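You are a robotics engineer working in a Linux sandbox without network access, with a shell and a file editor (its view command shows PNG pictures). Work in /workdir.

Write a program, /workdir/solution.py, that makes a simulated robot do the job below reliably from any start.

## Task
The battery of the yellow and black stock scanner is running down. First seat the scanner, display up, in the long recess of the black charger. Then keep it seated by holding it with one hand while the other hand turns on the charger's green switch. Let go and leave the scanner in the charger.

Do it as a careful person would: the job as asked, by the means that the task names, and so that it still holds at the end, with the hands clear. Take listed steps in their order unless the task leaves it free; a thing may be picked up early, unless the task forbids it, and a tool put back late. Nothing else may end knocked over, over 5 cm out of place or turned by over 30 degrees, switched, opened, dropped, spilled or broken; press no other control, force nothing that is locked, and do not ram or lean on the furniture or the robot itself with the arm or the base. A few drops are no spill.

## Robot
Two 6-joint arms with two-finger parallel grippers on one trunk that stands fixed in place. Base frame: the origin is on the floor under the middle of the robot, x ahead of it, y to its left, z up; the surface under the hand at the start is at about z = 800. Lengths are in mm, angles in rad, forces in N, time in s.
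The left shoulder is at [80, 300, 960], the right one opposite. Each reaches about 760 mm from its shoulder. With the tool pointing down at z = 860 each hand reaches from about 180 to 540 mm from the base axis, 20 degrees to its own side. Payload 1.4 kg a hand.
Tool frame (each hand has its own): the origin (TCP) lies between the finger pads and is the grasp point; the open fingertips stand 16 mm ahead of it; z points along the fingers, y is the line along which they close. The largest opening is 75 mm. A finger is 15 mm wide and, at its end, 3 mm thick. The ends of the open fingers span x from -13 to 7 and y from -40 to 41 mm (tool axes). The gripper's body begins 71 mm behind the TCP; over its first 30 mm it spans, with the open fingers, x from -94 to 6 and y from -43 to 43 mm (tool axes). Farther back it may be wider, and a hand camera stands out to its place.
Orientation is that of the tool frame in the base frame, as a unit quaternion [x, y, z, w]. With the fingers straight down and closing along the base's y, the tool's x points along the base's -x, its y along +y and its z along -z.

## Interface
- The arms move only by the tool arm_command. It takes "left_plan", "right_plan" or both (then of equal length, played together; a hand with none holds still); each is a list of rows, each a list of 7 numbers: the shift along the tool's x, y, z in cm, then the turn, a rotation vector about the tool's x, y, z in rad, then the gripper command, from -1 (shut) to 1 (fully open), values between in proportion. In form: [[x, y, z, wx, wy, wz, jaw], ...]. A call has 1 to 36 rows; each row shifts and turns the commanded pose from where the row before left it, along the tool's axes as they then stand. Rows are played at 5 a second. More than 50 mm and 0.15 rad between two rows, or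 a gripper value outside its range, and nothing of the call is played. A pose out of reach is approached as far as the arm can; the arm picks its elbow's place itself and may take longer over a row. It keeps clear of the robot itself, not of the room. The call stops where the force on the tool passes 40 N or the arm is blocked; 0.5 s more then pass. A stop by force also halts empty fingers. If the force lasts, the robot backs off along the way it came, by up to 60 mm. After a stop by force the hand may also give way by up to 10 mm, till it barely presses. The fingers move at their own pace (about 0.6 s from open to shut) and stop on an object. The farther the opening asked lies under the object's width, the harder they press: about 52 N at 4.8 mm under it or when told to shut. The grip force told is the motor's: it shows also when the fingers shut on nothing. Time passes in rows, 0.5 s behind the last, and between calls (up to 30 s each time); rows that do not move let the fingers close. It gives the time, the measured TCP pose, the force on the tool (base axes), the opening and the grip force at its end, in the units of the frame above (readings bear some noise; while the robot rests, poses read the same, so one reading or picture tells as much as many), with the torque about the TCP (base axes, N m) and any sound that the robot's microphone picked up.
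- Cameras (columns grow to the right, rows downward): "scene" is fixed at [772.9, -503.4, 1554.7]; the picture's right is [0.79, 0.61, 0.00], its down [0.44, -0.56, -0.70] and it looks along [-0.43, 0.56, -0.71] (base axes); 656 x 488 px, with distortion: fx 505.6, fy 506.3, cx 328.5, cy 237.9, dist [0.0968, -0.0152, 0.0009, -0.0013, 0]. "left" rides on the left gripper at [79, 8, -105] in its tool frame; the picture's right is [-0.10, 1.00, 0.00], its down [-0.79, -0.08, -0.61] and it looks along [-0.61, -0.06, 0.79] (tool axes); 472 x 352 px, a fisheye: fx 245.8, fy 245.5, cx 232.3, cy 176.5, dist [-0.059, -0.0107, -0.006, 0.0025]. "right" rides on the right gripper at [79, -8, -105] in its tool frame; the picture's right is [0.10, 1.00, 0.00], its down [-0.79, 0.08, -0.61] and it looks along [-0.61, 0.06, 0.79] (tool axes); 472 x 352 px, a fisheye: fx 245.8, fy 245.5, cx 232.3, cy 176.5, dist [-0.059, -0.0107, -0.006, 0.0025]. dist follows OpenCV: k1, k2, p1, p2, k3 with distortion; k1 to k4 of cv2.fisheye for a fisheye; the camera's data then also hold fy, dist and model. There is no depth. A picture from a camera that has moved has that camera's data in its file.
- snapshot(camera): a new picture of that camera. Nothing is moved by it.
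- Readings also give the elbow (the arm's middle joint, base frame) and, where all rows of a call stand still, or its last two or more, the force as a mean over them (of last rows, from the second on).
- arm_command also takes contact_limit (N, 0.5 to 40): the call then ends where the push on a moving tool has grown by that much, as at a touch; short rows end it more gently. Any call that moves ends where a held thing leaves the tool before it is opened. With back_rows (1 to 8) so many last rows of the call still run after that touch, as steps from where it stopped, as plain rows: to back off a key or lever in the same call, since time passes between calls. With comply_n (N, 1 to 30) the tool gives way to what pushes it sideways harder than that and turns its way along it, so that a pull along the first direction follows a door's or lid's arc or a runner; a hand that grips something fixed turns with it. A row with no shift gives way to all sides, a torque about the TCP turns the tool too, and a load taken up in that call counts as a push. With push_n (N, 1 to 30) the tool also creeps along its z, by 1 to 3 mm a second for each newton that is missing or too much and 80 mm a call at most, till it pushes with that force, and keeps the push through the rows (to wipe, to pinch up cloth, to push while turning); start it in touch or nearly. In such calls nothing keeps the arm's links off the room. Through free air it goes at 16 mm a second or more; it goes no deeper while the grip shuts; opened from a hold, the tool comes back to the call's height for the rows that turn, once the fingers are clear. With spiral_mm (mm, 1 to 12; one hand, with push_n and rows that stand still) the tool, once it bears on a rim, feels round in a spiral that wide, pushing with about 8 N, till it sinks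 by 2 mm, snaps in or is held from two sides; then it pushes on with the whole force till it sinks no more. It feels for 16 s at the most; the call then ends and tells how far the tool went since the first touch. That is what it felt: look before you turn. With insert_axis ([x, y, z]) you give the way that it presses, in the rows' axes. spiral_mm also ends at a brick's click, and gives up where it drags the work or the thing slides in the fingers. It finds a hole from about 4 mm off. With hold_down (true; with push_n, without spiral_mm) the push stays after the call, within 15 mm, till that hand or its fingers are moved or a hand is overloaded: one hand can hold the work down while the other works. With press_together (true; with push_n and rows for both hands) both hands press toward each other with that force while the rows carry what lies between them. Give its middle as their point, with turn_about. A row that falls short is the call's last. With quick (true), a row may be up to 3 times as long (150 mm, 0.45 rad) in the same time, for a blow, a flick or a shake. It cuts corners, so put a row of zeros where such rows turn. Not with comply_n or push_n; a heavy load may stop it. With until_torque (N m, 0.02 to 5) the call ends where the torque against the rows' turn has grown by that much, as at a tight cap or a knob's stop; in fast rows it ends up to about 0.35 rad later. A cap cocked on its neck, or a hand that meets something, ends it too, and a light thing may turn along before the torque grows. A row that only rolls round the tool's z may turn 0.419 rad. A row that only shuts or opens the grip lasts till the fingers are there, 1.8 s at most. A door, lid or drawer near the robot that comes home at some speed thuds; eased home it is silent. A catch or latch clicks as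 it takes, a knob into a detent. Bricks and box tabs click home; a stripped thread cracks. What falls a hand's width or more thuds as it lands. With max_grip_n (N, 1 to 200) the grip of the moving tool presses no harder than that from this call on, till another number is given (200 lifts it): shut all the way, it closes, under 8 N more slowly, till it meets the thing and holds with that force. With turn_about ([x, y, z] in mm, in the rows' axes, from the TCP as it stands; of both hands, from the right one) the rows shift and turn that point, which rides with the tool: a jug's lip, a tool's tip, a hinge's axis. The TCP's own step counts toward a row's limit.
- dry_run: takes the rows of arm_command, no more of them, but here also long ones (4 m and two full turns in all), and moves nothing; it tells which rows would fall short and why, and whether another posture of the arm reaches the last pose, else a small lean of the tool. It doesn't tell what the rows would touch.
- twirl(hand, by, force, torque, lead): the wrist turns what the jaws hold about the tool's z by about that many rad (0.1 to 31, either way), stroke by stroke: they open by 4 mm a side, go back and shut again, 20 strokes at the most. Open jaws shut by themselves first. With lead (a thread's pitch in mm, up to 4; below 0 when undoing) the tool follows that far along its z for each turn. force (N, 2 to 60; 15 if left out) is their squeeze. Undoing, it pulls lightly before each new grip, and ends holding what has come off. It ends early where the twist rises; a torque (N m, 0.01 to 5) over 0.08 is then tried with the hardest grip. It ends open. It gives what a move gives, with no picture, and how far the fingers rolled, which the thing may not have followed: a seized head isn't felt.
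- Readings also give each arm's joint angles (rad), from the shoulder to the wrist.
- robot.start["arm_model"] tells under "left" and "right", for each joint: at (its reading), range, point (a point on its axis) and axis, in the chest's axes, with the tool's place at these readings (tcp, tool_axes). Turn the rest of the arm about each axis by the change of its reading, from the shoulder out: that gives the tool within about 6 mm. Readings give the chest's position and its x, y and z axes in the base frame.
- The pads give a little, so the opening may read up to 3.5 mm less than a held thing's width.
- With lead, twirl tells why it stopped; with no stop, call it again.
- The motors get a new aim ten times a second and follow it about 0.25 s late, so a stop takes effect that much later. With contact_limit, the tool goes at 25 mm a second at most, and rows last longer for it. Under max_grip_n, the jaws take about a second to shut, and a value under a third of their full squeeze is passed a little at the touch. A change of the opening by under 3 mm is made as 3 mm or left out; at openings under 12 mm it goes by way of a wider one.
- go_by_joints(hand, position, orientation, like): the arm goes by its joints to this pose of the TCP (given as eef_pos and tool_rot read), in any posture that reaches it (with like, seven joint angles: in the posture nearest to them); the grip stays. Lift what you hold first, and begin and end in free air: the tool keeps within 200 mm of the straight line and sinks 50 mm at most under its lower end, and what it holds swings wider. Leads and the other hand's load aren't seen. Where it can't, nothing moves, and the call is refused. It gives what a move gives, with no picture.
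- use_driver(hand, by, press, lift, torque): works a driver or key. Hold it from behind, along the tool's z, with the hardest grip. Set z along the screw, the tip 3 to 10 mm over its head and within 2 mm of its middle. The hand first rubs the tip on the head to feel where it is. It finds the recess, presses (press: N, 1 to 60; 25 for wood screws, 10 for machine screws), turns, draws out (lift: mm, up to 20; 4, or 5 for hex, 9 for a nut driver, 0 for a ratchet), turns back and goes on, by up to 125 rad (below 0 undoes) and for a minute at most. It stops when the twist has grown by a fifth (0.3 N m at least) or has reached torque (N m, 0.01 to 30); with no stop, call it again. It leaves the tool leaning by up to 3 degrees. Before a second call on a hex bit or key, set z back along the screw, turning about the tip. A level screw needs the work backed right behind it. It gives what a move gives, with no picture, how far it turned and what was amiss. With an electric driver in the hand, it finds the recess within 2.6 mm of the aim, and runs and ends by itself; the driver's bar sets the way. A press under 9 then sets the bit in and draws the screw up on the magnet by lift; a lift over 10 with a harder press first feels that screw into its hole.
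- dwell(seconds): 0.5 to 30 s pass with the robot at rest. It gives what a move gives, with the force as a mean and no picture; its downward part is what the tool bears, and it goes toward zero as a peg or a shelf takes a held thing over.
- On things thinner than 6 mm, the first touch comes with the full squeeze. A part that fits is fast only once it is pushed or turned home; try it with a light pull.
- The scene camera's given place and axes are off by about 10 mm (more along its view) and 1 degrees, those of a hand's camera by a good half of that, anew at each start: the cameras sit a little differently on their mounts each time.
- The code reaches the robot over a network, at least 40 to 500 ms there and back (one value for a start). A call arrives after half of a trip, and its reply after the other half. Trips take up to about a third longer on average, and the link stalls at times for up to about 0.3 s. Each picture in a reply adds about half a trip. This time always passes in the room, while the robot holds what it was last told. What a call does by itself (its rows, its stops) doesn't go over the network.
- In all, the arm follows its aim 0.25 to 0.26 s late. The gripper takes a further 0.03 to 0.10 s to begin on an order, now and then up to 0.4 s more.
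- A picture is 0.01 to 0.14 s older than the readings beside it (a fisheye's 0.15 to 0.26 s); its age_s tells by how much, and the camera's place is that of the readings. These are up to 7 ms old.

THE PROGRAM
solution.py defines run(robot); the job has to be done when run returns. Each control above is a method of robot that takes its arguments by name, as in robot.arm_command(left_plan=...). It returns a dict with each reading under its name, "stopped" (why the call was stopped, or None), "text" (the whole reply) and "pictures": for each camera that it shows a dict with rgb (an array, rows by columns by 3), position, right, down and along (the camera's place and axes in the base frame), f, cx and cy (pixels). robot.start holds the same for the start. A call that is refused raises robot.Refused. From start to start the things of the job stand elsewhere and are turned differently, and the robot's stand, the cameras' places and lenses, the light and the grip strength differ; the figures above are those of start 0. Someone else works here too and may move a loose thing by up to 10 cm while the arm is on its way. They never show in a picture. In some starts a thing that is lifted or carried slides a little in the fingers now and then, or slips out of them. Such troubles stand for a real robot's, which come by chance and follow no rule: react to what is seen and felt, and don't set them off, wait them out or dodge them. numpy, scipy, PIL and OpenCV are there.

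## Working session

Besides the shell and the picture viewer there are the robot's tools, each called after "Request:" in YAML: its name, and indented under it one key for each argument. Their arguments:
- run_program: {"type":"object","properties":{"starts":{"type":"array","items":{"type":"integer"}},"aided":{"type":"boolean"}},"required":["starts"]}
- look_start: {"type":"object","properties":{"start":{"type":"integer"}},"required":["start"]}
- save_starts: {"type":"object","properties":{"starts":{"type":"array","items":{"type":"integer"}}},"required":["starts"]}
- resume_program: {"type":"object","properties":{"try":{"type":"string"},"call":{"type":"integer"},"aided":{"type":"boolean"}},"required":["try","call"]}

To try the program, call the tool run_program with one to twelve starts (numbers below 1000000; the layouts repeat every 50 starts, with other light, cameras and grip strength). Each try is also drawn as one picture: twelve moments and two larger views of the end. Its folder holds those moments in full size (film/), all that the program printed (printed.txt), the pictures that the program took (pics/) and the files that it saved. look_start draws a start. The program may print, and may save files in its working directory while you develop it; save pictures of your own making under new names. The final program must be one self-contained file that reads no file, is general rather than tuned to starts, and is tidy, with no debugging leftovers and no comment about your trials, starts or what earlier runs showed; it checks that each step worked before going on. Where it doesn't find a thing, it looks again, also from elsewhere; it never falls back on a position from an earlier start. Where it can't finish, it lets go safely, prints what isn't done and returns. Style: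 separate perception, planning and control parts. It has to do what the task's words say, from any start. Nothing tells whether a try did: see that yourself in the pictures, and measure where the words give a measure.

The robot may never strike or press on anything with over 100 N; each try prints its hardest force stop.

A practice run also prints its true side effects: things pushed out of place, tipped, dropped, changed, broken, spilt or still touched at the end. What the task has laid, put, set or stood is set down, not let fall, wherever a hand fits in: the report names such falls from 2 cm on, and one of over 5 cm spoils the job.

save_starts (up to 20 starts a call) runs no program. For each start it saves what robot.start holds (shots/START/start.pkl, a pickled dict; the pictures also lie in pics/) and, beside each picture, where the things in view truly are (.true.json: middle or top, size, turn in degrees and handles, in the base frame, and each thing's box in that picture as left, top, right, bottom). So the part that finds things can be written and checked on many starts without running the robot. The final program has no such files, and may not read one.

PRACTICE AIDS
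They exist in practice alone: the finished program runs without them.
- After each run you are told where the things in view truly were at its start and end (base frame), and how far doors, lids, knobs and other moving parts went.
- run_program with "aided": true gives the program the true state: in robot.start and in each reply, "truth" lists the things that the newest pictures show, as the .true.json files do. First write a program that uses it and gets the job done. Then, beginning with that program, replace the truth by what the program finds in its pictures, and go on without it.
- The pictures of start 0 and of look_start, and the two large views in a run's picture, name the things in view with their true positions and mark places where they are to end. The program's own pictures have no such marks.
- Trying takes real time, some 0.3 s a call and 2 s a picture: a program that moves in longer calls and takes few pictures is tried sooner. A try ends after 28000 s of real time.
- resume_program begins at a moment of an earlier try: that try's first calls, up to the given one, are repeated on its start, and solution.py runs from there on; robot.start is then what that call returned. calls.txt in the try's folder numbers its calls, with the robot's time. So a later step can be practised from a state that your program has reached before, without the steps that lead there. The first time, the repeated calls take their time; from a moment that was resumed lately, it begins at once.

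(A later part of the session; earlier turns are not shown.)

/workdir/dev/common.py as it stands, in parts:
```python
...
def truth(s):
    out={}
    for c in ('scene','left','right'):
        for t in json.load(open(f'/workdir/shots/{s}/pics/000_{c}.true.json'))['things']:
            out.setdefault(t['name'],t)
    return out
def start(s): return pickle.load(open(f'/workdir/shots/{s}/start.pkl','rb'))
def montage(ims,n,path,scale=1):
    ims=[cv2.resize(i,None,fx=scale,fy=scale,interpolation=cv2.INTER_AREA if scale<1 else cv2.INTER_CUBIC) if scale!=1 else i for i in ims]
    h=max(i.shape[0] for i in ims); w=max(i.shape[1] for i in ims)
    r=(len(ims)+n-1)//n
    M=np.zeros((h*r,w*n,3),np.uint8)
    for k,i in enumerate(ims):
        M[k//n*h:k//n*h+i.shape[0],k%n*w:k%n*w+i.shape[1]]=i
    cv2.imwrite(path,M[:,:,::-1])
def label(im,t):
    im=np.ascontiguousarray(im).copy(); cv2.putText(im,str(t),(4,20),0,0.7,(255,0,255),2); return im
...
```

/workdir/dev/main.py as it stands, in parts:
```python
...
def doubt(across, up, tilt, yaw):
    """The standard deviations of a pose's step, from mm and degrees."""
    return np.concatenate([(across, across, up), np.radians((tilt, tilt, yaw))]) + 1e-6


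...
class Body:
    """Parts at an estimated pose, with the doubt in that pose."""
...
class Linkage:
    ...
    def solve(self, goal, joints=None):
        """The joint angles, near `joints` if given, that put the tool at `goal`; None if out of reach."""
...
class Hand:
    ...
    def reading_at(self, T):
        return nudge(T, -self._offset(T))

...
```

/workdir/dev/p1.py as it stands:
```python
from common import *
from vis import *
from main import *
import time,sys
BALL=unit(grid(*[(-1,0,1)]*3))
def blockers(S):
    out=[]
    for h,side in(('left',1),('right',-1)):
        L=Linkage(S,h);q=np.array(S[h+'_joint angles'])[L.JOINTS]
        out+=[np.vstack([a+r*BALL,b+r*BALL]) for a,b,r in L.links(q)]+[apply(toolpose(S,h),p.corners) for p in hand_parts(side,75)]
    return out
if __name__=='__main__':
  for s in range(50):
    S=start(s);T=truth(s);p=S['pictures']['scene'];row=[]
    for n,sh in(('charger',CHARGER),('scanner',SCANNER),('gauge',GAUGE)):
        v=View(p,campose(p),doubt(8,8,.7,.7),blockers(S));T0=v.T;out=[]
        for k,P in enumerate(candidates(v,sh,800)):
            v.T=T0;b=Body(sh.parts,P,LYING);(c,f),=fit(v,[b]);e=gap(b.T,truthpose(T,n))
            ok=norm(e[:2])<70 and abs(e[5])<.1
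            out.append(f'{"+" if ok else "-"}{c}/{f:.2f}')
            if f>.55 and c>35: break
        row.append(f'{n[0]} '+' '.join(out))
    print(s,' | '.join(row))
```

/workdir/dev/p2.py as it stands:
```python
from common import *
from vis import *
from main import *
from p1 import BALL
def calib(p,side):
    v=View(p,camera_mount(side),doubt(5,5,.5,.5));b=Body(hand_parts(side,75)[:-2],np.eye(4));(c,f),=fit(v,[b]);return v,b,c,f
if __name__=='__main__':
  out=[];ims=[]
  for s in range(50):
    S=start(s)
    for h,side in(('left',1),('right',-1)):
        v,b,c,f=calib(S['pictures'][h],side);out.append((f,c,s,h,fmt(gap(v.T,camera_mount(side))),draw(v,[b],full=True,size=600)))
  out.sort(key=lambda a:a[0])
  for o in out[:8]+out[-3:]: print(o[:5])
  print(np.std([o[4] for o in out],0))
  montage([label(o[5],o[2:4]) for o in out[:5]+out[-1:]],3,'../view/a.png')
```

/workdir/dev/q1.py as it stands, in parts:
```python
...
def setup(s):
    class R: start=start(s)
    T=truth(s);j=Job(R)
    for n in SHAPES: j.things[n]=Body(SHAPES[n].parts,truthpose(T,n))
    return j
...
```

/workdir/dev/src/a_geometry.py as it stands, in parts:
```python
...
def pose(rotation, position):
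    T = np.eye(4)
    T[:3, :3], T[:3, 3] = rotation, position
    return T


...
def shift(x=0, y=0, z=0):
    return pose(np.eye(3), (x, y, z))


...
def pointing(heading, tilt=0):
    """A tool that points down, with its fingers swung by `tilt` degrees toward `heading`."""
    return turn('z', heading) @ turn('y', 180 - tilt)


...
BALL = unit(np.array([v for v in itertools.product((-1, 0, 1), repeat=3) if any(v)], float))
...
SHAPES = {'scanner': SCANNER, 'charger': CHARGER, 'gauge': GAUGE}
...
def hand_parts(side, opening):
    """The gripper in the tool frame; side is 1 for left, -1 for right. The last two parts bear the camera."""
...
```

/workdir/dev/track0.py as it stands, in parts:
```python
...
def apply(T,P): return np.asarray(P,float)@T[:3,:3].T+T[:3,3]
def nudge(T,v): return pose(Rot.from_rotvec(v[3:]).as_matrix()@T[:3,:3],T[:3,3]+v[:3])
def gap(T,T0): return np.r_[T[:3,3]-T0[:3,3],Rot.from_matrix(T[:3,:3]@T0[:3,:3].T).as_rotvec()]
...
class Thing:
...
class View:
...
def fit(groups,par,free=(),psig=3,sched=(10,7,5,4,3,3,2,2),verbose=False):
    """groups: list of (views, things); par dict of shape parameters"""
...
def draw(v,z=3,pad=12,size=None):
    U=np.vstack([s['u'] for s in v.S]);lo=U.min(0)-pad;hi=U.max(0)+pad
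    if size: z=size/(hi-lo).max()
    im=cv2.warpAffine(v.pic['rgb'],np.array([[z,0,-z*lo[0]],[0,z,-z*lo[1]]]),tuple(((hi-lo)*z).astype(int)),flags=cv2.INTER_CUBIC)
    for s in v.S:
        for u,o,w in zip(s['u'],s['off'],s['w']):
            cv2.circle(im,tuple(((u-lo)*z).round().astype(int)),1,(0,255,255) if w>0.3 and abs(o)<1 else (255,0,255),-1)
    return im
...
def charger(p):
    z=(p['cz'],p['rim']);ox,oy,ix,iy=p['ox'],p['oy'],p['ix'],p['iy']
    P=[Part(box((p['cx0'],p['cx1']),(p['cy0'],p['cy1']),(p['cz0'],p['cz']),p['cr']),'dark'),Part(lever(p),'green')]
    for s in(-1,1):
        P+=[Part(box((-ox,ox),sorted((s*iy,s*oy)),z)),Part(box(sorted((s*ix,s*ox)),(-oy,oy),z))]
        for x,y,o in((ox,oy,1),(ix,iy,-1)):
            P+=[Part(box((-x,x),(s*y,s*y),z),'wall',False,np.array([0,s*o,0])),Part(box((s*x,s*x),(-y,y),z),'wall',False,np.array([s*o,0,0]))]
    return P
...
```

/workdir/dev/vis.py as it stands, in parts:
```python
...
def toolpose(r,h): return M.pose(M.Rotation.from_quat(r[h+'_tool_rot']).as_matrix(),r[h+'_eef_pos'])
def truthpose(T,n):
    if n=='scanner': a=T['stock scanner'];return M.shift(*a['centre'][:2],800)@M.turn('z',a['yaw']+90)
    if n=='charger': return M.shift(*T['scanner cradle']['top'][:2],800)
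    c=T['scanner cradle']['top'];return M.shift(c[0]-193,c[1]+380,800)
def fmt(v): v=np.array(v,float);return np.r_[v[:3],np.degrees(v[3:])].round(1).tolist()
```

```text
18 -1 [ 10.  45. 111.] sc [484.0, 143.0, 800.0] [-154.0, grip [-34.0, 0.0, 22.0] [180.0, -0.0, 0.0] op64 way2 goal [-225.0, 0.0, 0.0] [25.0, 0.0, 0.0] 1.1
19 41 [ 39.  84. 151.] sc [411.0, 137.0, 800.0] [-26.0, grip [-45.0, 0.0, 22.0] [0.0, -32.0, 0.0] op64 way1 goal seat 0.2
20 5 [ 15.  53. 151.] sc [352.0, 195.0, 800.0] [128.0, grip [-34.0, 0.0, 22.0] [180.0, -0.0, 0.0] op64 way1 goal [-225.0, 0.0, 0.0] [25.0, 0.0, 0.0] 0.5
21 40 [ 40.  84. 151.] sc [354.0, 89.0, 800.0] [54.0, grip [-45.0, 0.0, 22.0] [0.0, -32.0, 0.0] op64 way1 goal seat 0.2
22 19 [ 33.  75. 151.] sc [286.0, 151.0, 800.0] [160.0, grip [-34.0, 0.0, 22.0] [180.0, -0.0, 0.0] op64 way1 goal [-225.0, 0.0, 0.0] [25.0, 0.0, 0.0] 0.5
23 5 [ 14.  52. 151.] sc [590.0, 205.0, 800.0] [108.0, grip [48.0, 0.0, 23.0] [0.0, -0.0, 0.0] op75 way1 goal [-290.0, 0.0, 0.0] [0.0, 0.0, 0.0] 2.4
24 17 [ 32.  74. 151.] sc [395.0, 235.0, 800.0] [-80.0, grip [-34.0, 0.0, 22.0] [0.0, -0.0, 0.0] op64 way1 goal [-225.0, 0.0, 0.0] [0.0, 0.0, 0.0] 0.5
25 5 [ 14.  52. 151.] sc [323.0, 208.0, 800.0] [-24.0, grip [-34.0, 0.0, 22.0] [0.0, -0.0, 0.0] op64 way1 goal [-225.0, 0.0, 0.0] [0.0, 0.0, 0.0] 0.5
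26 -1 [ 10.  46. 111.] sc [293.0, 163.0, 800.0] [64.0, grip [-34.0, 0.0, 22.0] [0.0, -0.0, 0.0] op64 way1 goal [-260.0, 0.0, 0.0] [0.0, 0.0, 0.0] 0.6
27 41 [ 40.  86. 151.] sc [328.0, 19.0, 800.0] [130.0, grip [-34.0, 0.0, 22.0] [180.0, -0.0, 0.0] op64 way1 goal [-260.0, 0.0, 0.0] [25.0, 0.0, 0.0] 0.6
28 19 [ 34.  75. 151.] sc [398.0, 164.0, 800.0] [132.0, grip [-34.0, 0.0, 22.0] [180.0, -0.0, 0.0] op64 way1 goal [-225.0, 0.0, 0.0] [25.0, 0.0, 0.0] 0.5
29 21 [ 36.  76. 151.] sc [380.0, 163.0, 800.0] [32.0, grip [-55.0, 0.0, 22.0] [0.0, -38.0, 0.0] op64 way1 goal seat 0.2
30 41 [ 48.  94. 151.] sc [369.0, 62.0, 800.0] [-8.0, grip [-62.0, 0.0, 22.0] [0.0, -54.0, 0.0] op64 way1 goal seat 0.3
31 19 [ 34.  76. 151.] sc [370.0, -1.0, 800.0] [56.0, grip [-34.0, 0.0, 22.0] [0.0, -0.0, 0.0] op64 way1 goal [-225.0, 0.0, 0.0] [0.0, 0.0, 0.0] 0.4
32 3 [ 11.  49. 151.] sc [460.0, 90.0, 800.0] [-45.0, grip [-45.0, 0.0, 22.0] [0.0, -51.0, 0.0] op64 way1 goal seat 0.3
33 -1 [ 11.  47. 143.] sc [402.0, 33.0, 800.0] [-169.0, grip [-34.0, 0.0, 22.0] [180.0, -0.0, 0.0] op64 way1 goal [-225.0, 0.0, 0.0] [25.0, 0.0, 0.0] 0.7
34 19 [ 34.  74. 151.] sc [367.0, 32.0, 800.0] [5.0, grip [-55.0, 0.0, 22.0] [0.0, -38.0, 0.0] op64 way1 goal seat 0.2
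35 43 [ 49.  95. 151.] sc [579.0, 106.0, 800.0] [60.0, the hand finds no way to the scanner 1.8
36 38 [ 39.  85. 151.] sc [437.0, 191.0, 800.0] [-72.0, grip [-45.0, 0.0, 22.0] [0.0, -44.0, 0.0] op64 way1 goal seat 0.2
37 40 [ 38.  83. 151.] sc [517.0, 200.0, 800.0] [-107.0, grip [-34.0, 0.0, 22.0] [0.0, -0.0, 0.0] op64 way1 goal [-225.0, 0.0, 0.0] [0.0, 0.0, 0.0] 0.6
38 -1 [ 11.  46. 143.] sc [545.0, 227.0, 800.0] [-167.0, grip [-34.0, 0.0, 22.0] [180.0, -18.0, 0.0] op64 way1 goal [-225.0, 0.0, 0.0] [25.0, 0.0, 0.0] 0.8
39 41 [ 40.  85. 151.] sc [380.0, 107.0, 800.0] [-115.0, grip [-45.0, 0.0, 22.0] [0.0, -32.0, 0.0] op64 way1 goal seat 0.2
40 4 [ 15.  49. 143.] sc [344.0, 149.0, 800.0] [142.0, grip [-34.0, 0.0, 22.0] [180.0, -0.0, 0.0] op64 way1 goal [-225.0, 0.0, 0.0] [25.0, 0.0, 0.0] 0.6
41 41 [ 39.  86. 151.] sc [369.0, 67.0, 800.0] [-129.0, grip [-34.0, 0.0, 22.0] [0.0, -0.0, 0.0] op64 way1 goal [-225.0, 0.0, 0.0] [0.0, 0.0, 0.0] 0.5
42 17 [ 32.  72. 151.] sc [426.0, 196.0, 800.0] [-98.0, grip [-34.0, 0.0, 22.0] [180.0, -0.0, 0.0] op64 way1 goal [-225.0, 0.0, 0.0] [25.0, 0.0, 0.0] 0.9
43 37 [ 35.  81. 151.] sc [425.0, 95.0, 800.0] [-143.0, grip [-34.0, 0.0, 22.0] [180.0, -0.0, 0.0] op64 way1 goal [-225.0, 0.0, 0.0] [25.0, 0.0, 0.0] 0.9
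44 43 [ 42.  88. 151.] sc [402.0, 85.0, 800.0] [-101.0, grip [-45.0, 0.0, 22.0] [0.0, -44.0, 0.0] op64 way1 goal seat 0.3
45 17 [ 33.  75. 151.] sc [450.0, 27.0, 800.0] [-128.0, grip [-34.0, 0.0, 22.0] [0.0, -0.0, 0.0] op64 way1 goal [-225.0, 0.0, 0.0] [0.0, 0.0, 0.0] 0.5
46 19 [ 34.  76. 151.] sc [403.0, 138.0, 800.0] [85.0, grip [-34.0, 0.0, 22.0] [0.0, -0.0, 0.0] op64 way1 goal [-225.0, 0.0, 0.0] [0.0, 0.0, 0.0] 0.4
47 17 [ 32.  73. 151.] sc [289.0, 214.0, 800.0] [45.0, grip [-34.0, 0.0, 22.0] [0.0, -0.0, 0.0] op64 way1 goal [-225.0, 0.0, 0.0] [0.0, 0.0, 0.0] 0.4
48 19 [ 34.  75. 151.] sc [410.0, 171.0, 800.0] [42.0, grip [-55.0, 0.0, 22.0] [0.0, -38.0, 0.0] op64 way1 goal seat 0.2
49 -1 [ 11.  47. 111.] sc [265.0, 140.0, 800.0] [-115.0, grip [-34.0, 0.0, 22.0] [0.0, -0.0, 0.0] op64 way1 goal [-260.0, 0.0, 0.0] [0.0, 0.0, 0.0] 0.6
```

Request:
run_program:
  starts: [34]
  aided: true

```text
start 34: the program ran to its end; ended at 24 s after 13 calls; force stops 0; side effects: none; picture: runs/006_start34/film.png
truly, at the start (base frame, mm): stock scanner middle [367.0, 32.0, 818.0], turned -85.0 degrees; scanner cradle top [638.0, 0.0, 825.0], turned -90.0 degrees; scanner charger power switch middle [577.0, -55.0, 839.0], turned to -0.0 degrees (shut 0.0, open 56.0); infrared thermometer middle [557.0, -318.0, 818.0], turned 90.0 degrees; infrared thermometer measure button middle [572.0, -318.0, 836.0], slid to -0.0 (shut 0.0, open 4.0); thickness gauge lifting knob middle [445.0, 420.0, 908.0], slid to -0.0 (shut 0.0, open 18.0); thickness gauge zero button middle [451.0, 356.0, 988.0], slid to -0.0 (shut 0.0, open 4.0); thickness gauge power switch middle [497.0, 340.0, 844.0], turned to -0.0 degrees (shut 0.0, open 56.0); stock scanner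 scan button middle [352.0, 31.0, 836.0], slid to -0.0 (shut 0.0, open 4.0); marker filter middle [280.0, 586.0, 850.0], turned 90.0 degrees; mixing bench third drawer middle [375.0, -67.0, 691.0], slid to 0.0 (shut 0.0, open 330.0)
truly, at the end (base frame, mm): stock scanner middle [367.0, 32.0, 818.0], turned -85.0 degrees; scanner cradle top [638.0, 0.0, 825.0], turned -90.0 degrees; scanner charger power switch middle [577.0, -55.0, 839.0], turned to -0.0 degrees (shut 0.0, open 56.0); stock scanner scan button middle [352.0, 31.0, 836.0], slid to -0.0 (shut 0.0, open 4.0); infrared thermometer measure button middle [572.0, -318.0, 836.0], slid to -0.0 (shut 0.0, open 4.0); mixing bench third drawer middle [375.0, -67.0, 691.0], slid to 0.0 (shut 0.0, open 330.0); infrared thermometer middle [557.0, -318.0, 818.0], turned 90.0 degrees; thickness gauge power switch middle [497.0, 340.0, 844.0], turned to -0.0 degrees (shut 0.0, open 56.0); thickness gauge zero button middle [451.0, 356.0, 988.0], slid to -0.0 (shut 0.0, open 4.0); thickness gauge lifting knob middle [445.0, 420.0, 908.0], slid to -0.0 (shut 0.0, open 18.0)
truly, parts that move: scanner charger power switch turns from 0 (shut) to 56 (open) degrees: -0 at the start, -0 to -0 on the way, -0 at the end; infrared thermometer measure button slides from 0 (shut) to 4 (open) mm: -0 at the start, -0 to -0 on the way, -0 at the end; thickness gauge lifting knob slides from 0 (shut) to 18 (open) mm: -0 at the start, -0 to -0 on the way, -0 at the end; thickness gauge zero button slides from 0 (shut) to 4 (open) mm: -0 at the start, -0 to -0 on the way, -0 at the end; thickness gauge power switch turns from 0 (shut) to 56 (open) degrees: -0 at the start, -0 to -0 on the way, -0 at the end; stock scanner scan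 button slides from 0 (shut) to 4 (open) mm: -0 at the start, -0 to -0 on the way, -0 at the end; mixing bench third drawer slides from 0 (shut) to 330 (open) mm: 0 at the start, 0 to 0 on the way, 0 at the end
#6 look left gauge [123/0.93 37/0.37] [122/0.92 78/0.82] [455.1, 380.9, 800.0] ypr[-1.3, 0.0, -0.0] rel [-194.5, 379.7, -0.0] ypr[-0.0, -0.0, -0.0] handerr[5.6, -0.9, 7.1, 1.6, -4.4, 1.0] 0.5s
>> watch
  #7 t17 right 24r  pos[571.7, -153.7, 986.7] F[-10.3, -1.1, -3.4] op75.0 g0.0 q3 0.524  {"right joints allow a turn about the tool's z of": [0.0, -0.873]}
       err [3.8, -2.3, 3.6, -0.0, -1.4, -0.6] 
>> seat_scanner
>> find_scanner
  #8 look left scanner [124/0.94 76/0.80 73/0.96] [371.1, 35.4, 800.0] ypr[3.3, -0.0, -0.0] rel [-270.9, 32.4, -0.0] ypr[4.6, -0.0, -0.0] ERR [0.1, 0.4, -0.0] tilt0 handerr[6.8, -0.9, 6.2, 1.8, -4.3, 1.1] 0.4s
PLAN grip [-45.0, 0.0, 21.5] ypr[0.0, -48.0, 0.0] open 64 goal False 0.2s
>> grasp
  #9 t19 left 3r  pos[325.5, 149.3, 1027.9] F[-1.2, 1.6, -2.3] op64.0 g0.0 q3 1.538  {"left joints allow a turn about the tool's z of": [3.491, -0.873]}
  #10 t23 left 14r  pos[325.5, 37.7, 887.3] F[0.2, 0.2, 1.0] op64.0 g0.0 q3 2.093  {"left joints allow a turn about the tool's z of": [3.142, -1.222]}
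       err [3.5, -0.5, 5.3, -0.6, 0.3, 0.5] 
  #11 look left scanner [78/0.93 81/0.80 88/0.58] [370.5, 35.6, 800.0] ypr[3.5, -0.0, 0.0] rel [-271.5, 32.6, -0.0] ypr[4.7, -0.0, -0.0] ERR [-0.5, 0.6, -0.0] tilt0 handerr[2.3, -3.7, 9.1, 0.7, -4.6, 1.3] 0.3s
  #12 t24 left 3r  pos[325.9, 37.1, 876.4] F[0.4, 0.3, 0.9] op64.0 g0.0 q3 2.107  {"left joints allow a turn about the tool's z of": [2.967, -1.222]}
       err [-0.6, -0.0, -1.0, 0.1, -0.2, 0.2] 
  #13 look left scanner [74/0.96 74/0.75 85/0.57] [75/0.97 74/0.75 85/0.57] [69/0.92 76/0.77 28/0.20] [74/0.80 79/0.80 10/0.21] [74/0.95 74/0.75 13/0.09] NOT FOUND 1.1s
TROUBLE ('the scanner is no longer under the hand',)
Traceback (most recent call last):
  File "solution.py", line 1069, in run
    try: _run(rec)
         ~~~~^^^^^
  File "solution.py", line 1003, in run
    job.seat_scanner()
    ~~~~~~~~~~~~~~~~^^
  File "solution.py", line 1060, in w
    def w(s,*a,_g=f,_n=n,**k): print('>>',_n);return _g(s,*a,**k)
                                                     ~~^^^^^^^^^^
  File "solution.py", line 970, in seat_scanner
    self.grasp(move)
    ~~~~~~~~~~^^^^^^
  File "solution.py", line 1060, in w
    def w(s,*a,_g=f,_n=n,**k): print('>>',_n);return _g(s,*a,**k)
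                                                     ~~^^^^^^^^^^
  File "solution.py", line 912, in grasp
    raise Trouble('the scanner is no longer under the hand')
<run_path>.Trouble: the scanner is no longer under the hand
```

```bash
cd /workdir/runs/006_start34; ls . files 2>/dev/null; head -20 printed.txt; cd /workdir/dev; cat > show.py <<'EOF'
import sys,glob,cv2
from common import *
d=glob.glob(f'/workdir/runs/{int(sys.argv[1]):03d}_*')[0]
fs=sorted(glob.glob(d+'/**/fit_*.jpg',recursive=True))
if sys.argv[2:]: fs=[f for f in fs if str(int(f.split('fit_')[1][:3])) in sys.argv[2:]]
ims=[label(cv2.imread(f)[:,:,::-1],f.split('fit_')[1][:-4]) for f in fs]
ims=[cv2.resize(i,(708,528),interpolation=cv2.INTER_AREA) for i in ims]
n=3 if len(ims)!=4 else 2
montage(ims,min(n,len(ims)),'/workdir/view/a.png',0.9 if len(ims)<10 else 0.75)
EOF
python show.py 6
```

```text
.:
calls.txt
film
film.png
fit_003_scene.jpg
fit_004_left.jpg
fit_006_left.jpg
fit_008_left.jpg
fit_011_left.jpg
fit_013_left.jpg
log.pkl
pics
printed.txt
solution.py
>> survey
  #1 t2 left 7r  pos[283.8, 262.9, 944.5] F[0.1, 0.5, -2.7] op75.0 g0.0 q3 1.953  {"left joints allow a turn about the tool's z of": [2.269, -1.92]}
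       err [-1.1, 1.0, -3.7, 0.4, 0.5, -0.2] 
  #2 t6 left 14r  pos[330.9, 129.7, 1024.9] F[3.0, -0.7, 1.9] op75.0 g0.1 q3 1.969  {"left joints allow a turn about the tool's z of": [2.269, -1.92]}
       err [0.9, -0.3, 4.9, -0.7, -0.1, 0.6] 
  #3 look scene charger [258/0.94] [630.8, -7.3, 800.0] ypr[-0.8, -0.0, 0.0] 0.4s
  #4 look left charger [141/0.93] [641.2, -2.9, 800.0] ypr[-1.3, 0.0, 0.0] handerr[1.8, 2.5, 12.0, 0.1, -2.6, 1.6] 0.2s
  #5 t11 left 17r  pos[325.8, 149.5, 1027.9] F[-3.3, 1.3, -2.3] op75.0 g0.0 q3 1.541  {"left joints allow a turn about the tool's z of": [3.491, -0.873]}
       err [-1.4, 0.8, -0.1, 0.1, -0.5, -0.5] 
  #6 look left gauge [123/0.93 37/0.37] [122/0.92 78/0.82] [455.1, 380.9, 800.0] ypr[-1.3, 0.0, -0.0] rel [-194.5, 379.7, -0.0] ypr[-0.0, -0.0, -0.0] handerr[5.6, -0.9, 7.1, 1.6, -4.4, 1.0] 0.5s
>> watch
  #7 t17 right 24r  pos[571.7, -153.7, 986.7] F[-10.3, -1.1, -3.4] op75.0 g0.0 q3 0.524  {"right joints allow a turn about the tool's z of": [0.0, -0.873]}
       err [3.8, -2.3, 3.6, -0.0, -1.4, -0.6] 
>> seat_scanner
>> find_scanner
  #8 look left scanner [124/0.94 76/0.80 73/0.96] [371.1, 35.4, 800.0] ypr[3.3, -0.0, -0.0] rel [-270.9, 32.4, -0.0] ypr[4.6, -0.0, -0.0] ERR [0.1, 0.4, -0.0] tilt0 handerr[6.8, -0.9, 6.2, 1.8, -4.3, 1.1] 0.4s
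PLAN grip [-45.0, 0.0, 21.5] ypr[0.0, -48.0, 0.0] open 64 goal False 0.2s
>> grasp
  #9 t19 left 3r  pos[325.5, 149.3, 1027.9] F[-1.2, 1.6, -2.3] op64.0 g0.0 q3 1.538  {"left joints allow a turn about the tool's z of": [3.491, -0.873]}
  #10 t23 left 14r  pos[325.5, 37.7, 887.3] F[0.2, 0.2, 1.0] op64.0 g0.0 q3 2.093  {"left joints allow a turn about the tool's z of": [3.142, -1.222]}
```

View /workdir/view/a.png

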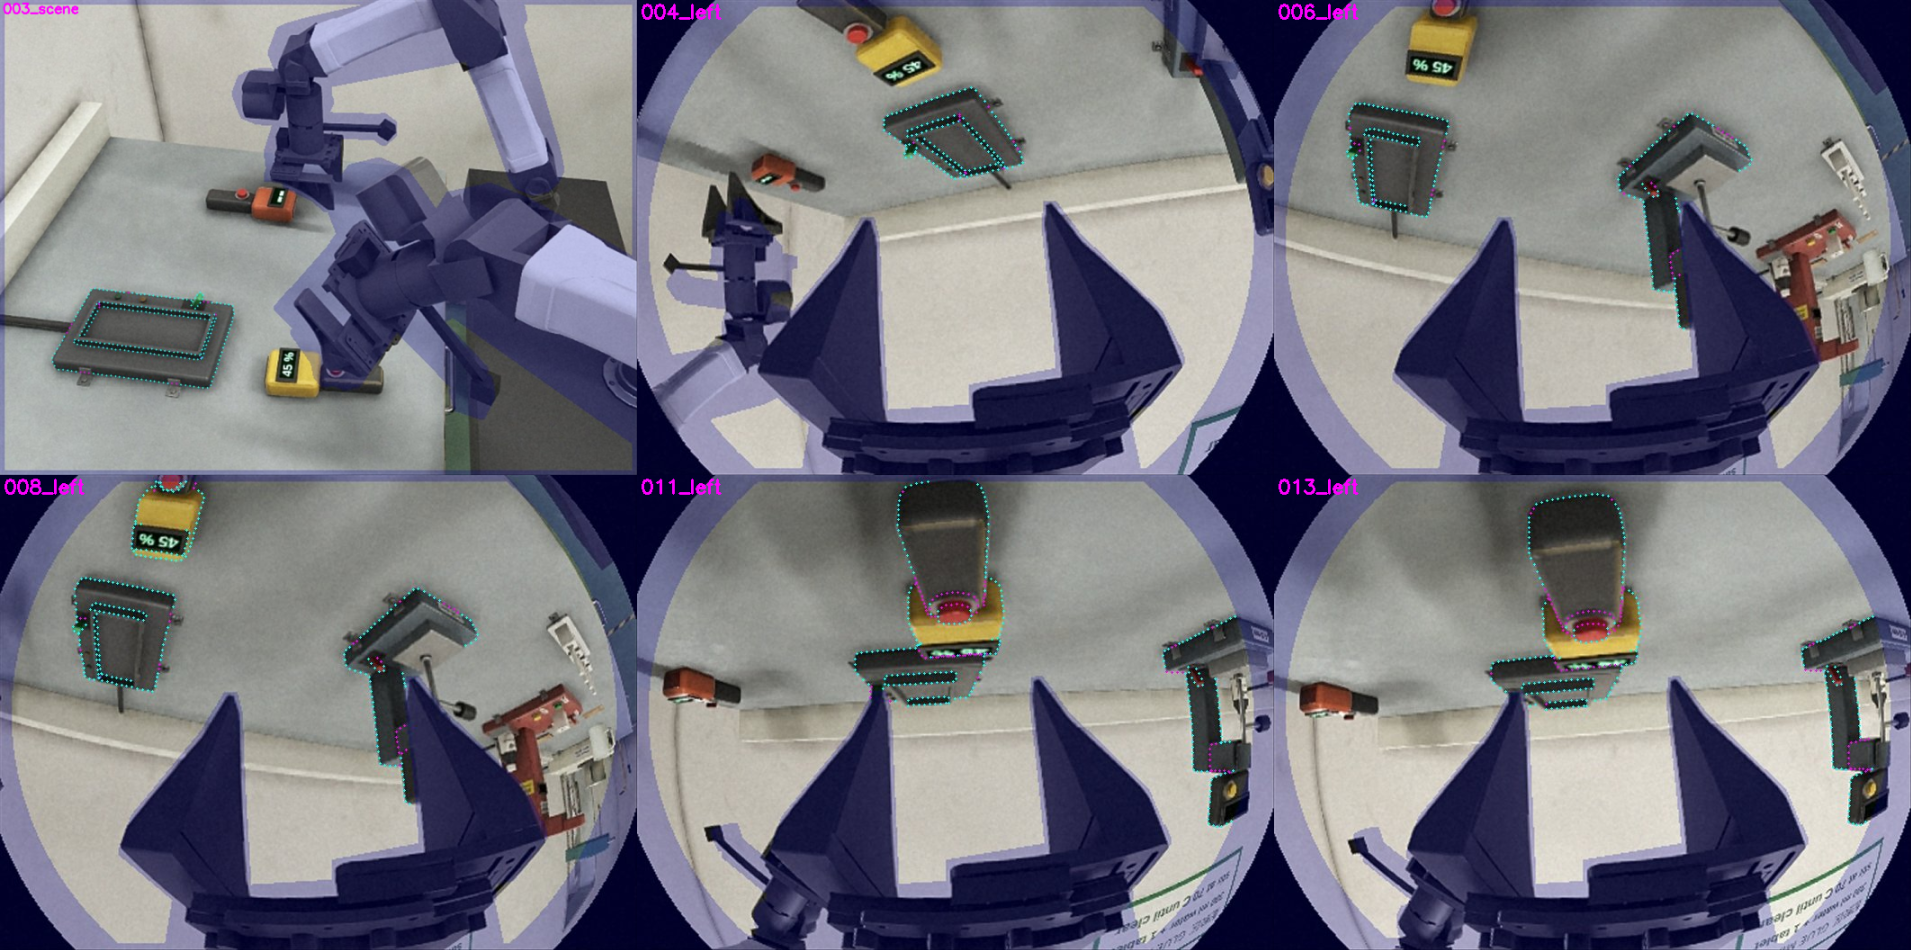

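```bash
cd /workdir/dev; cat > q2.py <<'EOF'
from q1 import *
j=setup(10);L=j.left;L.linkage.low[2]=0.04
for c in((688,-50),(638,-100),(688,0)):
  for e in(-5,-2,2):
    L.error=np.array([0,0,8,0,np.radians(e),0])
    for x in(-62,-70):
        row=[]
        for t in(44,48,51,54,57,60,63):
            q=L.linkage.solve(L.reading_at(shift(*c,825)@shift(x,0,21.5)@pointing(0,t)));row.append(f'{t}:'+('-   ' if q is None else f'{q[2]:.2f}'))
        print(c,e,x,*row)
EOF
python q2.py; cat > z1.py <<'EOF'
from common import *
L=pickle.load(open('../runs/006_start34/log.pkl','rb'));P=pickle.load(open('../runs/005_start9/log.pkl','rb'))
def c(im,x,y,r): return cv2.resize(im[y-r:y+r,x-r:x+r],(640,640),interpolation=cv2.INTER_CUBIC)
montage([c(L[13][2]['pictures']['left']['rgb'],233,85,70),c(P[14]['pictures']['left']['rgb'],215,115,60),c(P[10]['pictures']['left']['rgb'],225,110,70)],3,'../view/a.png')
EOF
python z1.py
```

```text
(688, -50) -5 -62 44:-    48:-    51:-    54:-    57:0.39 60:0.64 63:0.80
(688, -50) -5 -70 44:-    48:-    51:-    54:-    57:0.57 60:0.75 63:0.88
(688, -50) -2 -62 44:-    48:-    51:-    54:0.44 57:0.67 60:0.81 63:0.92
(688, -50) -2 -70 44:-    48:-    51:-    54:0.60 57:0.77 60:0.89 63:0.99
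(688, -50) 2 -62 44:-    48:-    51:0.58 54:0.75 57:0.87 60:0.97 63:1.05
(688, -50) 2 -70 44:-    48:0.49 51:0.70 54:0.84 57:0.94 60:1.03 63:1.11
(638, -100) -5 -62 44:-    48:-    51:-    54:-    57:0.44 60:0.67 63:0.80
(638, -100) -5 -70 44:-    48:-    51:-    54:-    57:0.58 60:0.75 63:0.87
(638, -100) -2 -62 44:-    48:-    51:-    54:0.49 57:0.70 60:0.82 63:0.93
(638, -100) -2 -70 44:-    48:-    51:0.31 54:0.62 57:0.78 60:0.89 63:0.98
(638, -100) 2 -62 44:-    48:0.38 51:0.63 54:0.78 57:0.89 60:0.98 63:1.06
(638, -100) 2 -70 44:-    48:0.55 51:0.73 54:0.85 57:0.95 60:1.03 63:1.11
(688, 0) -5 -62 44:-    48:0.32 51:0.66 54:0.82 57:0.94 60:1.05 63:1.13
(688, 0) -5 -70 44:-    48:0.57 51:0.76 54:0.90 57:1.01 60:1.11 63:1.19
(688, 0) -2 -62 44:-    48:0.68 51:0.83 54:0.95 57:1.05 60:1.14 63:1.22
(688, 0) -2 -70 44:0.50 48:0.78 51:0.91 54:1.02 57:1.12 60:1.20 63:1.27
(688, 0) 2 -62 44:0.71 48:0.89 51:1.00 54:1.10 57:1.18 60:1.25 63:1.31
(688, 0) 2 -70 44:0.80 48:0.97 51:1.07 54:1.16 57:1.23 60:1.30 63:1.36
```

View /workdir/view/a.png

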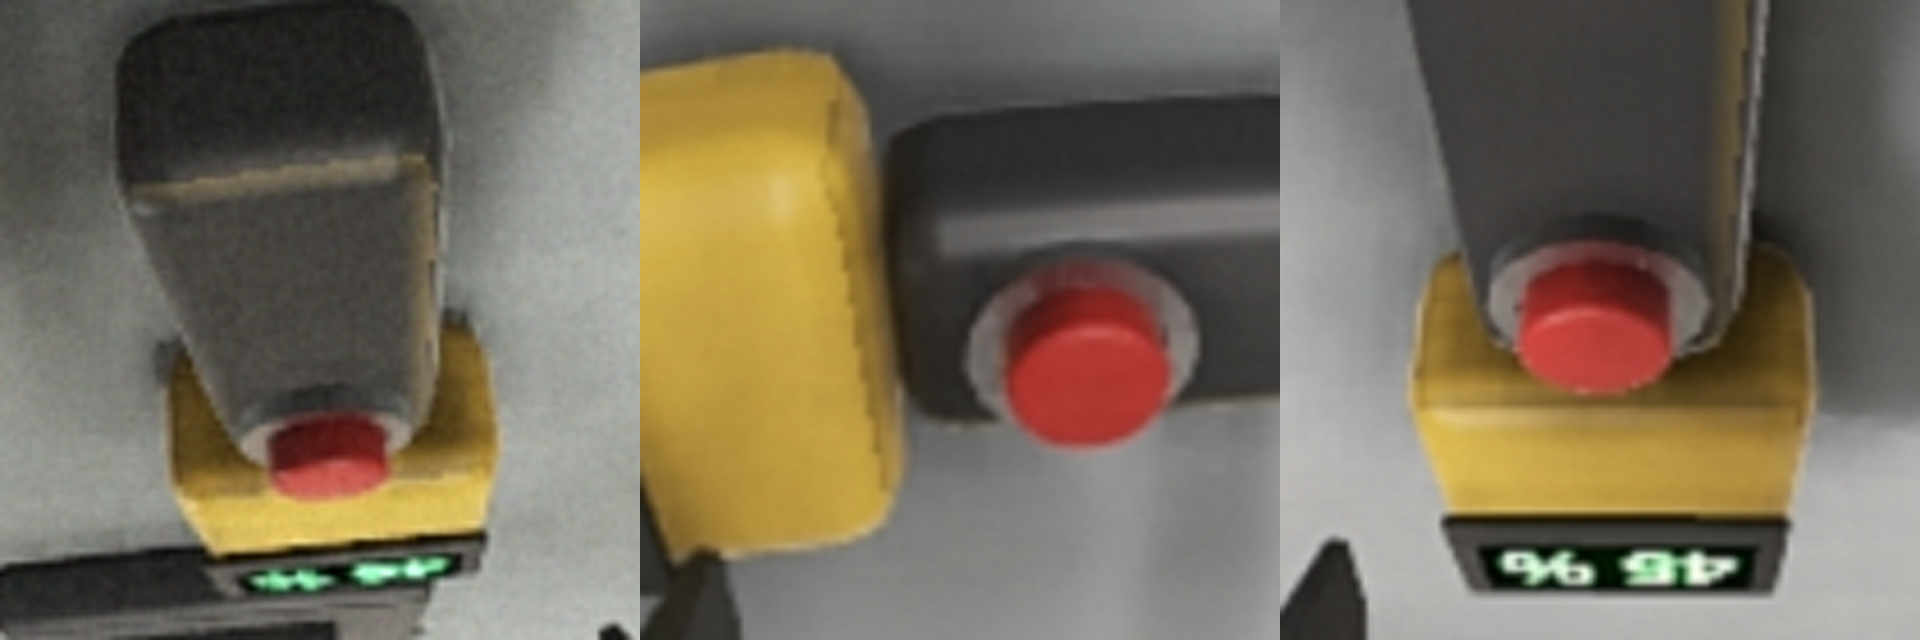

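```bash
cd /workdir/dev; cat > cal5.py <<'EOF'
from common import *
import track0 as t0, main as M, vis
from p2 import calib
D=np.radians
P=dict(hx0=7.5,hx1=82.3,hw=29.7,hz=36,hr=8.5,gx0=-82.3,gx1=7.5,gw=17.2,gz1=31,gr=7,bx=-14.8,br=8.6,bz=41,dx0=37.7,dx1=67.2,dw=27.7,dz=37.7,dz0=35.5,rr=12.3,rz=34)
def scanner(p):
    b,d,Pt=t0.box,t0.disc,t0.Part
    return [Pt(b((p['hx0'],p['hx1']),(-p['hw'],p['hw']),(0,p['hz']),p['hr']),'yellow'),Pt(b((p['gx0'],p['gx1']),(-p['gw'],p['gw']),(0,p['gz1']),p['gr']),'dark'),
      Pt(d(p['bx'],0,(p['rz'],p['bz']),p['br']),'red'),Pt(b((p['dx0'],p['dx1']),(-p['dw'],p['dw']),(p['dz0'],p['dz'])),'dark'),Pt(d(p['bx'],0,(p['rz']-.1,p['rz']),p['rr']),'light')]
PAR=pickle.load(open('par.pkl','rb'));ch=t0.charger(PAR);G=[]
for path,s,idx,e in(('../runs/005_start9/log.pkl',9,(6,8,10,12,14,16),(2,8,0,2,3.5,-2)),('../runs/006_start34/log.pkl',34,(4,8,11,13),(2,-3,9,0.7,-4.6,1.3))):
    L=pickle.load(open(path,'rb'));L=[r[2] if isinstance(r,tuple) else r for r in L];T=truth(s);mount=calib(L[0]['pictures']['left'],1)[0].T;last=dict(L[0]);vs=[]
    th=[t0.Thing(scanner,vis.truthpose(T,'scanner'),[.4,.4,.01,1e-5,1e-5,D(.4)]),t0.Thing(lambda p:ch,vis.truthpose(T,'charger'),[.01]*3+[1e-5]*3)]
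    for i,r in enumerate(L):
        last.update(r)
        if i in idx:
            p=r['pictures']['left'];H=M.nudge(vis.toolpose(last,'left'),np.r_[e[:3],D(e[3:])])
            v=M.View(p,H@mount,M.doubt(8,8,2,2),[M.apply(H,x.corners) for x in M.hand_parts(1,last['left_opening'])[:-2]])
            M.fit(v,[M.Body(M.SHAPES[n].parts,vis.truthpose(T,n)) for n in M.SHAPES])
            w=t0.View(p,[3]*3+[D(.5)]*3);w.T=v.T.copy();w.T0=v.T.copy();w.valid=v.free.astype(np.uint8);vs.append(w)
    G.append((vs,th))
free=list(P);sd=t0.fit(G,P,free,psig=2,sched=(5,5,4,4,3,3,2,2,2))
print({k:(round(float(P[k]),1),round(float(x),2)) for k,x in zip(free,sd)})
ims=[]
for v in [G[0][0][k] for k in(0,2,4,5)]+[G[1][0][k] for k in(0,3)]:
    v.S=[s for s in v.S if s['ti']==0];ims.append(t0.draw(v,size=520))
montage(ims,3,'../view/a.png')
EOF
python cal5.py; cat > p4.py <<'EOF'
from p2 import *
E=[]
for s in range(50):
    S=start(s);T=truth(s);p=S['pictures']['left'];m=calib(p,1)[0].T;H=toolpose(S,'left')
    v=View(p,H@m,doubt(6,6,3.5,3.5),[apply(H,x.corners) for x in hand_parts(1,75)[:-2]])
    r=fit(v,[Body(SHAPES[n].parts,truthpose(T,n)) for n in SHAPES]);n=sum(a for a,b in r);f=n/sum(a/b for a,b in r if b)
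    e=fmt(gap(v.T@inv(m),H))
    if f>.6: E.append(e)
    else: print('poor',s,n,round(f,2),e)
E=np.array(E);print(len(E),E.mean(0).round(1),E.std(0).round(1),E.min(0),E.max(0));print(np.sort(E[:,4]))
EOF
python p4.py
```

```text
Traceback (most recent call last):
  File "/workdir/dev/cal5.py", line 12, in <module>
    L=pickle.load(open(path,'rb'));L=[r[2] if isinstance(r,tuple) else r for r in L];T=truth(s);mount=calib(L[0]['pictures']['left'],1)[0].T;last=dict(L[0]);vs=[]
                                                                                                      ~~~~~^^^^^^^^^^^^^^^^^^^^^^^^^^^^
  File "/workdir/dev/p2.py", line 6, in calib
    v=View(p,camera_mount(side),doubt(5,5,.5,.5));b=Body(hand_parts(side,75)[:-2],np.eye(4));(c,f),=fit(v,[b]);return v,b,c,f
             ^^^^^^^^^^^^
NameError: name 'camera_mount' is not defined. Did you mean: 'camera_pose'?
Traceback (most recent call last):
  File "/workdir/dev/p4.py", line 4, in <module>
    S=start(s);T=truth(s);p=S['pictures']['left'];m=calib(p,1)[0].T;H=toolpose(S,'left')
                                                    ~~~~~^^^^^
  File "/workdir/dev/p2.py", line 6, in calib
    v=View(p,camera_mount(side),doubt(5,5,.5,.5));b=Body(hand_parts(side,75)[:-2],np.eye(4));(c,f),=fit(v,[b]);return v,b,c,f
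             ^^^^^^^^^^^^
NameError: name 'camera_mount' is not defined. Did you mean: 'camera_pose'?
```

View /workdir/view/a.png

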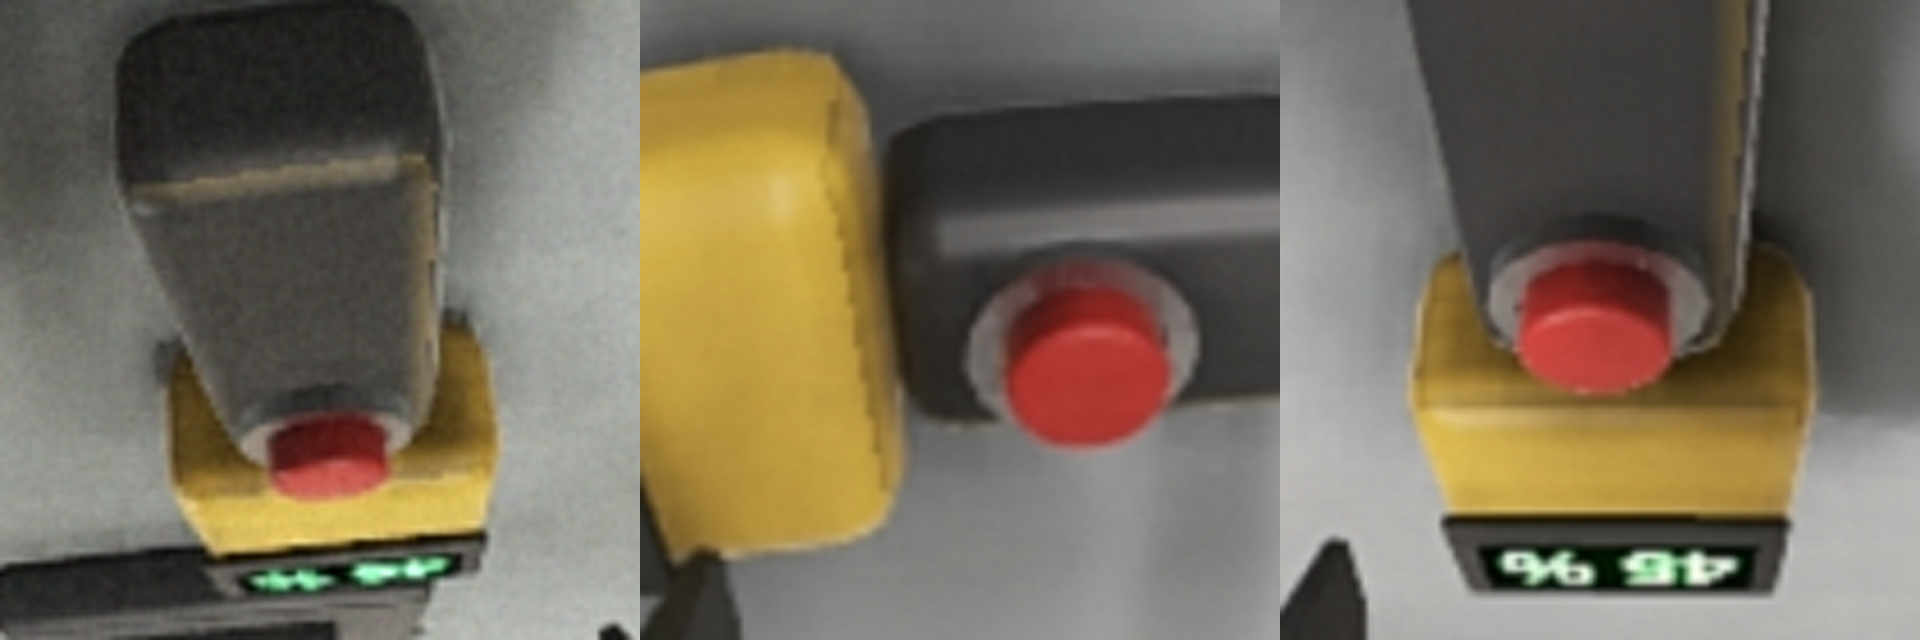

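```bash
cd /workdir/dev; python - <<'EOF'
s=open('p2.py').read()
s=s.replace("def calib(","""CAMERA_AXES = np.array([(-0.0985, 0.995, 0), (-0.788, -0.078, -0.611), (-0.609, -0.060, 0.791)]).T
def camera_mount(side): return pose(Rotation.from_matrix(np.diag([1, side, 1]) @ CAMERA_AXES @ np.diag([side, 1, 1])).as_matrix(), (79.3, 8 * side, -104.4))
def calib(""").replace("from p1 import BALL\n","")
open('p2.py','w').write(s)
EOF
python cal5.py; python p4.py
```

```text
{'hx0': (7.8, 0.37), 'hx1': (81.8, 0.37), 'hw': (29.7, 0.1), 'hz': (35.7, 0.25), 'hr': (8.9, 0.25), 'gx0': (-82.4, 0.43), 'gx1': (6.7, 0.37), 'gw': (17.3, 0.07), 'gz1': (28.8, 0.32), 'gr': (7.0, 0.25), 'bx': (-14.7, 0.36), 'br': (8.8, 0.08), 'bz': (39.7, 0.22), 'dx0': (37.6, 0.35), 'dx1': (66.9, 0.37), 'dw': (27.7, 0.09), 'dz': (38.0, 0.19), 'dz0': (36.0, 0.17), 'rr': (13.1, 0.06), 'rz': (33.7, 0.18)}
poor 14 41 0.4 [-0.1, -2.5, -1.6, 2.6, 1.9, -0.7]
49 [ 0.7  0.2  2.1  0.1 -0.  -0.1] [1.5 1.5 1.4 1.3 2.3 2.4] [-8.2 -4.9 -4.4 -2.4 -4.4 -6.4] [2.5 5.9 5.7 2.9 6.1 7.5]
[-4.4 -4.2 -3.8 -3.2 -3.  -2.7 -2.4 -2.4 -2.4 -2.2 -2.  -1.8 -1.6 -1.6
 -1.4 -1.3 -1.2 -1.  -0.9 -0.8 -0.7 -0.7 -0.4 -0.4 -0.3  0.   0.   0.4
  0.4  0.5  0.7  0.8  0.9  1.3  1.6  1.8  2.   2.   2.2  2.2  2.4  2.6
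  2.7  3.   3.1  3.1  3.3  3.5  6.1]
```

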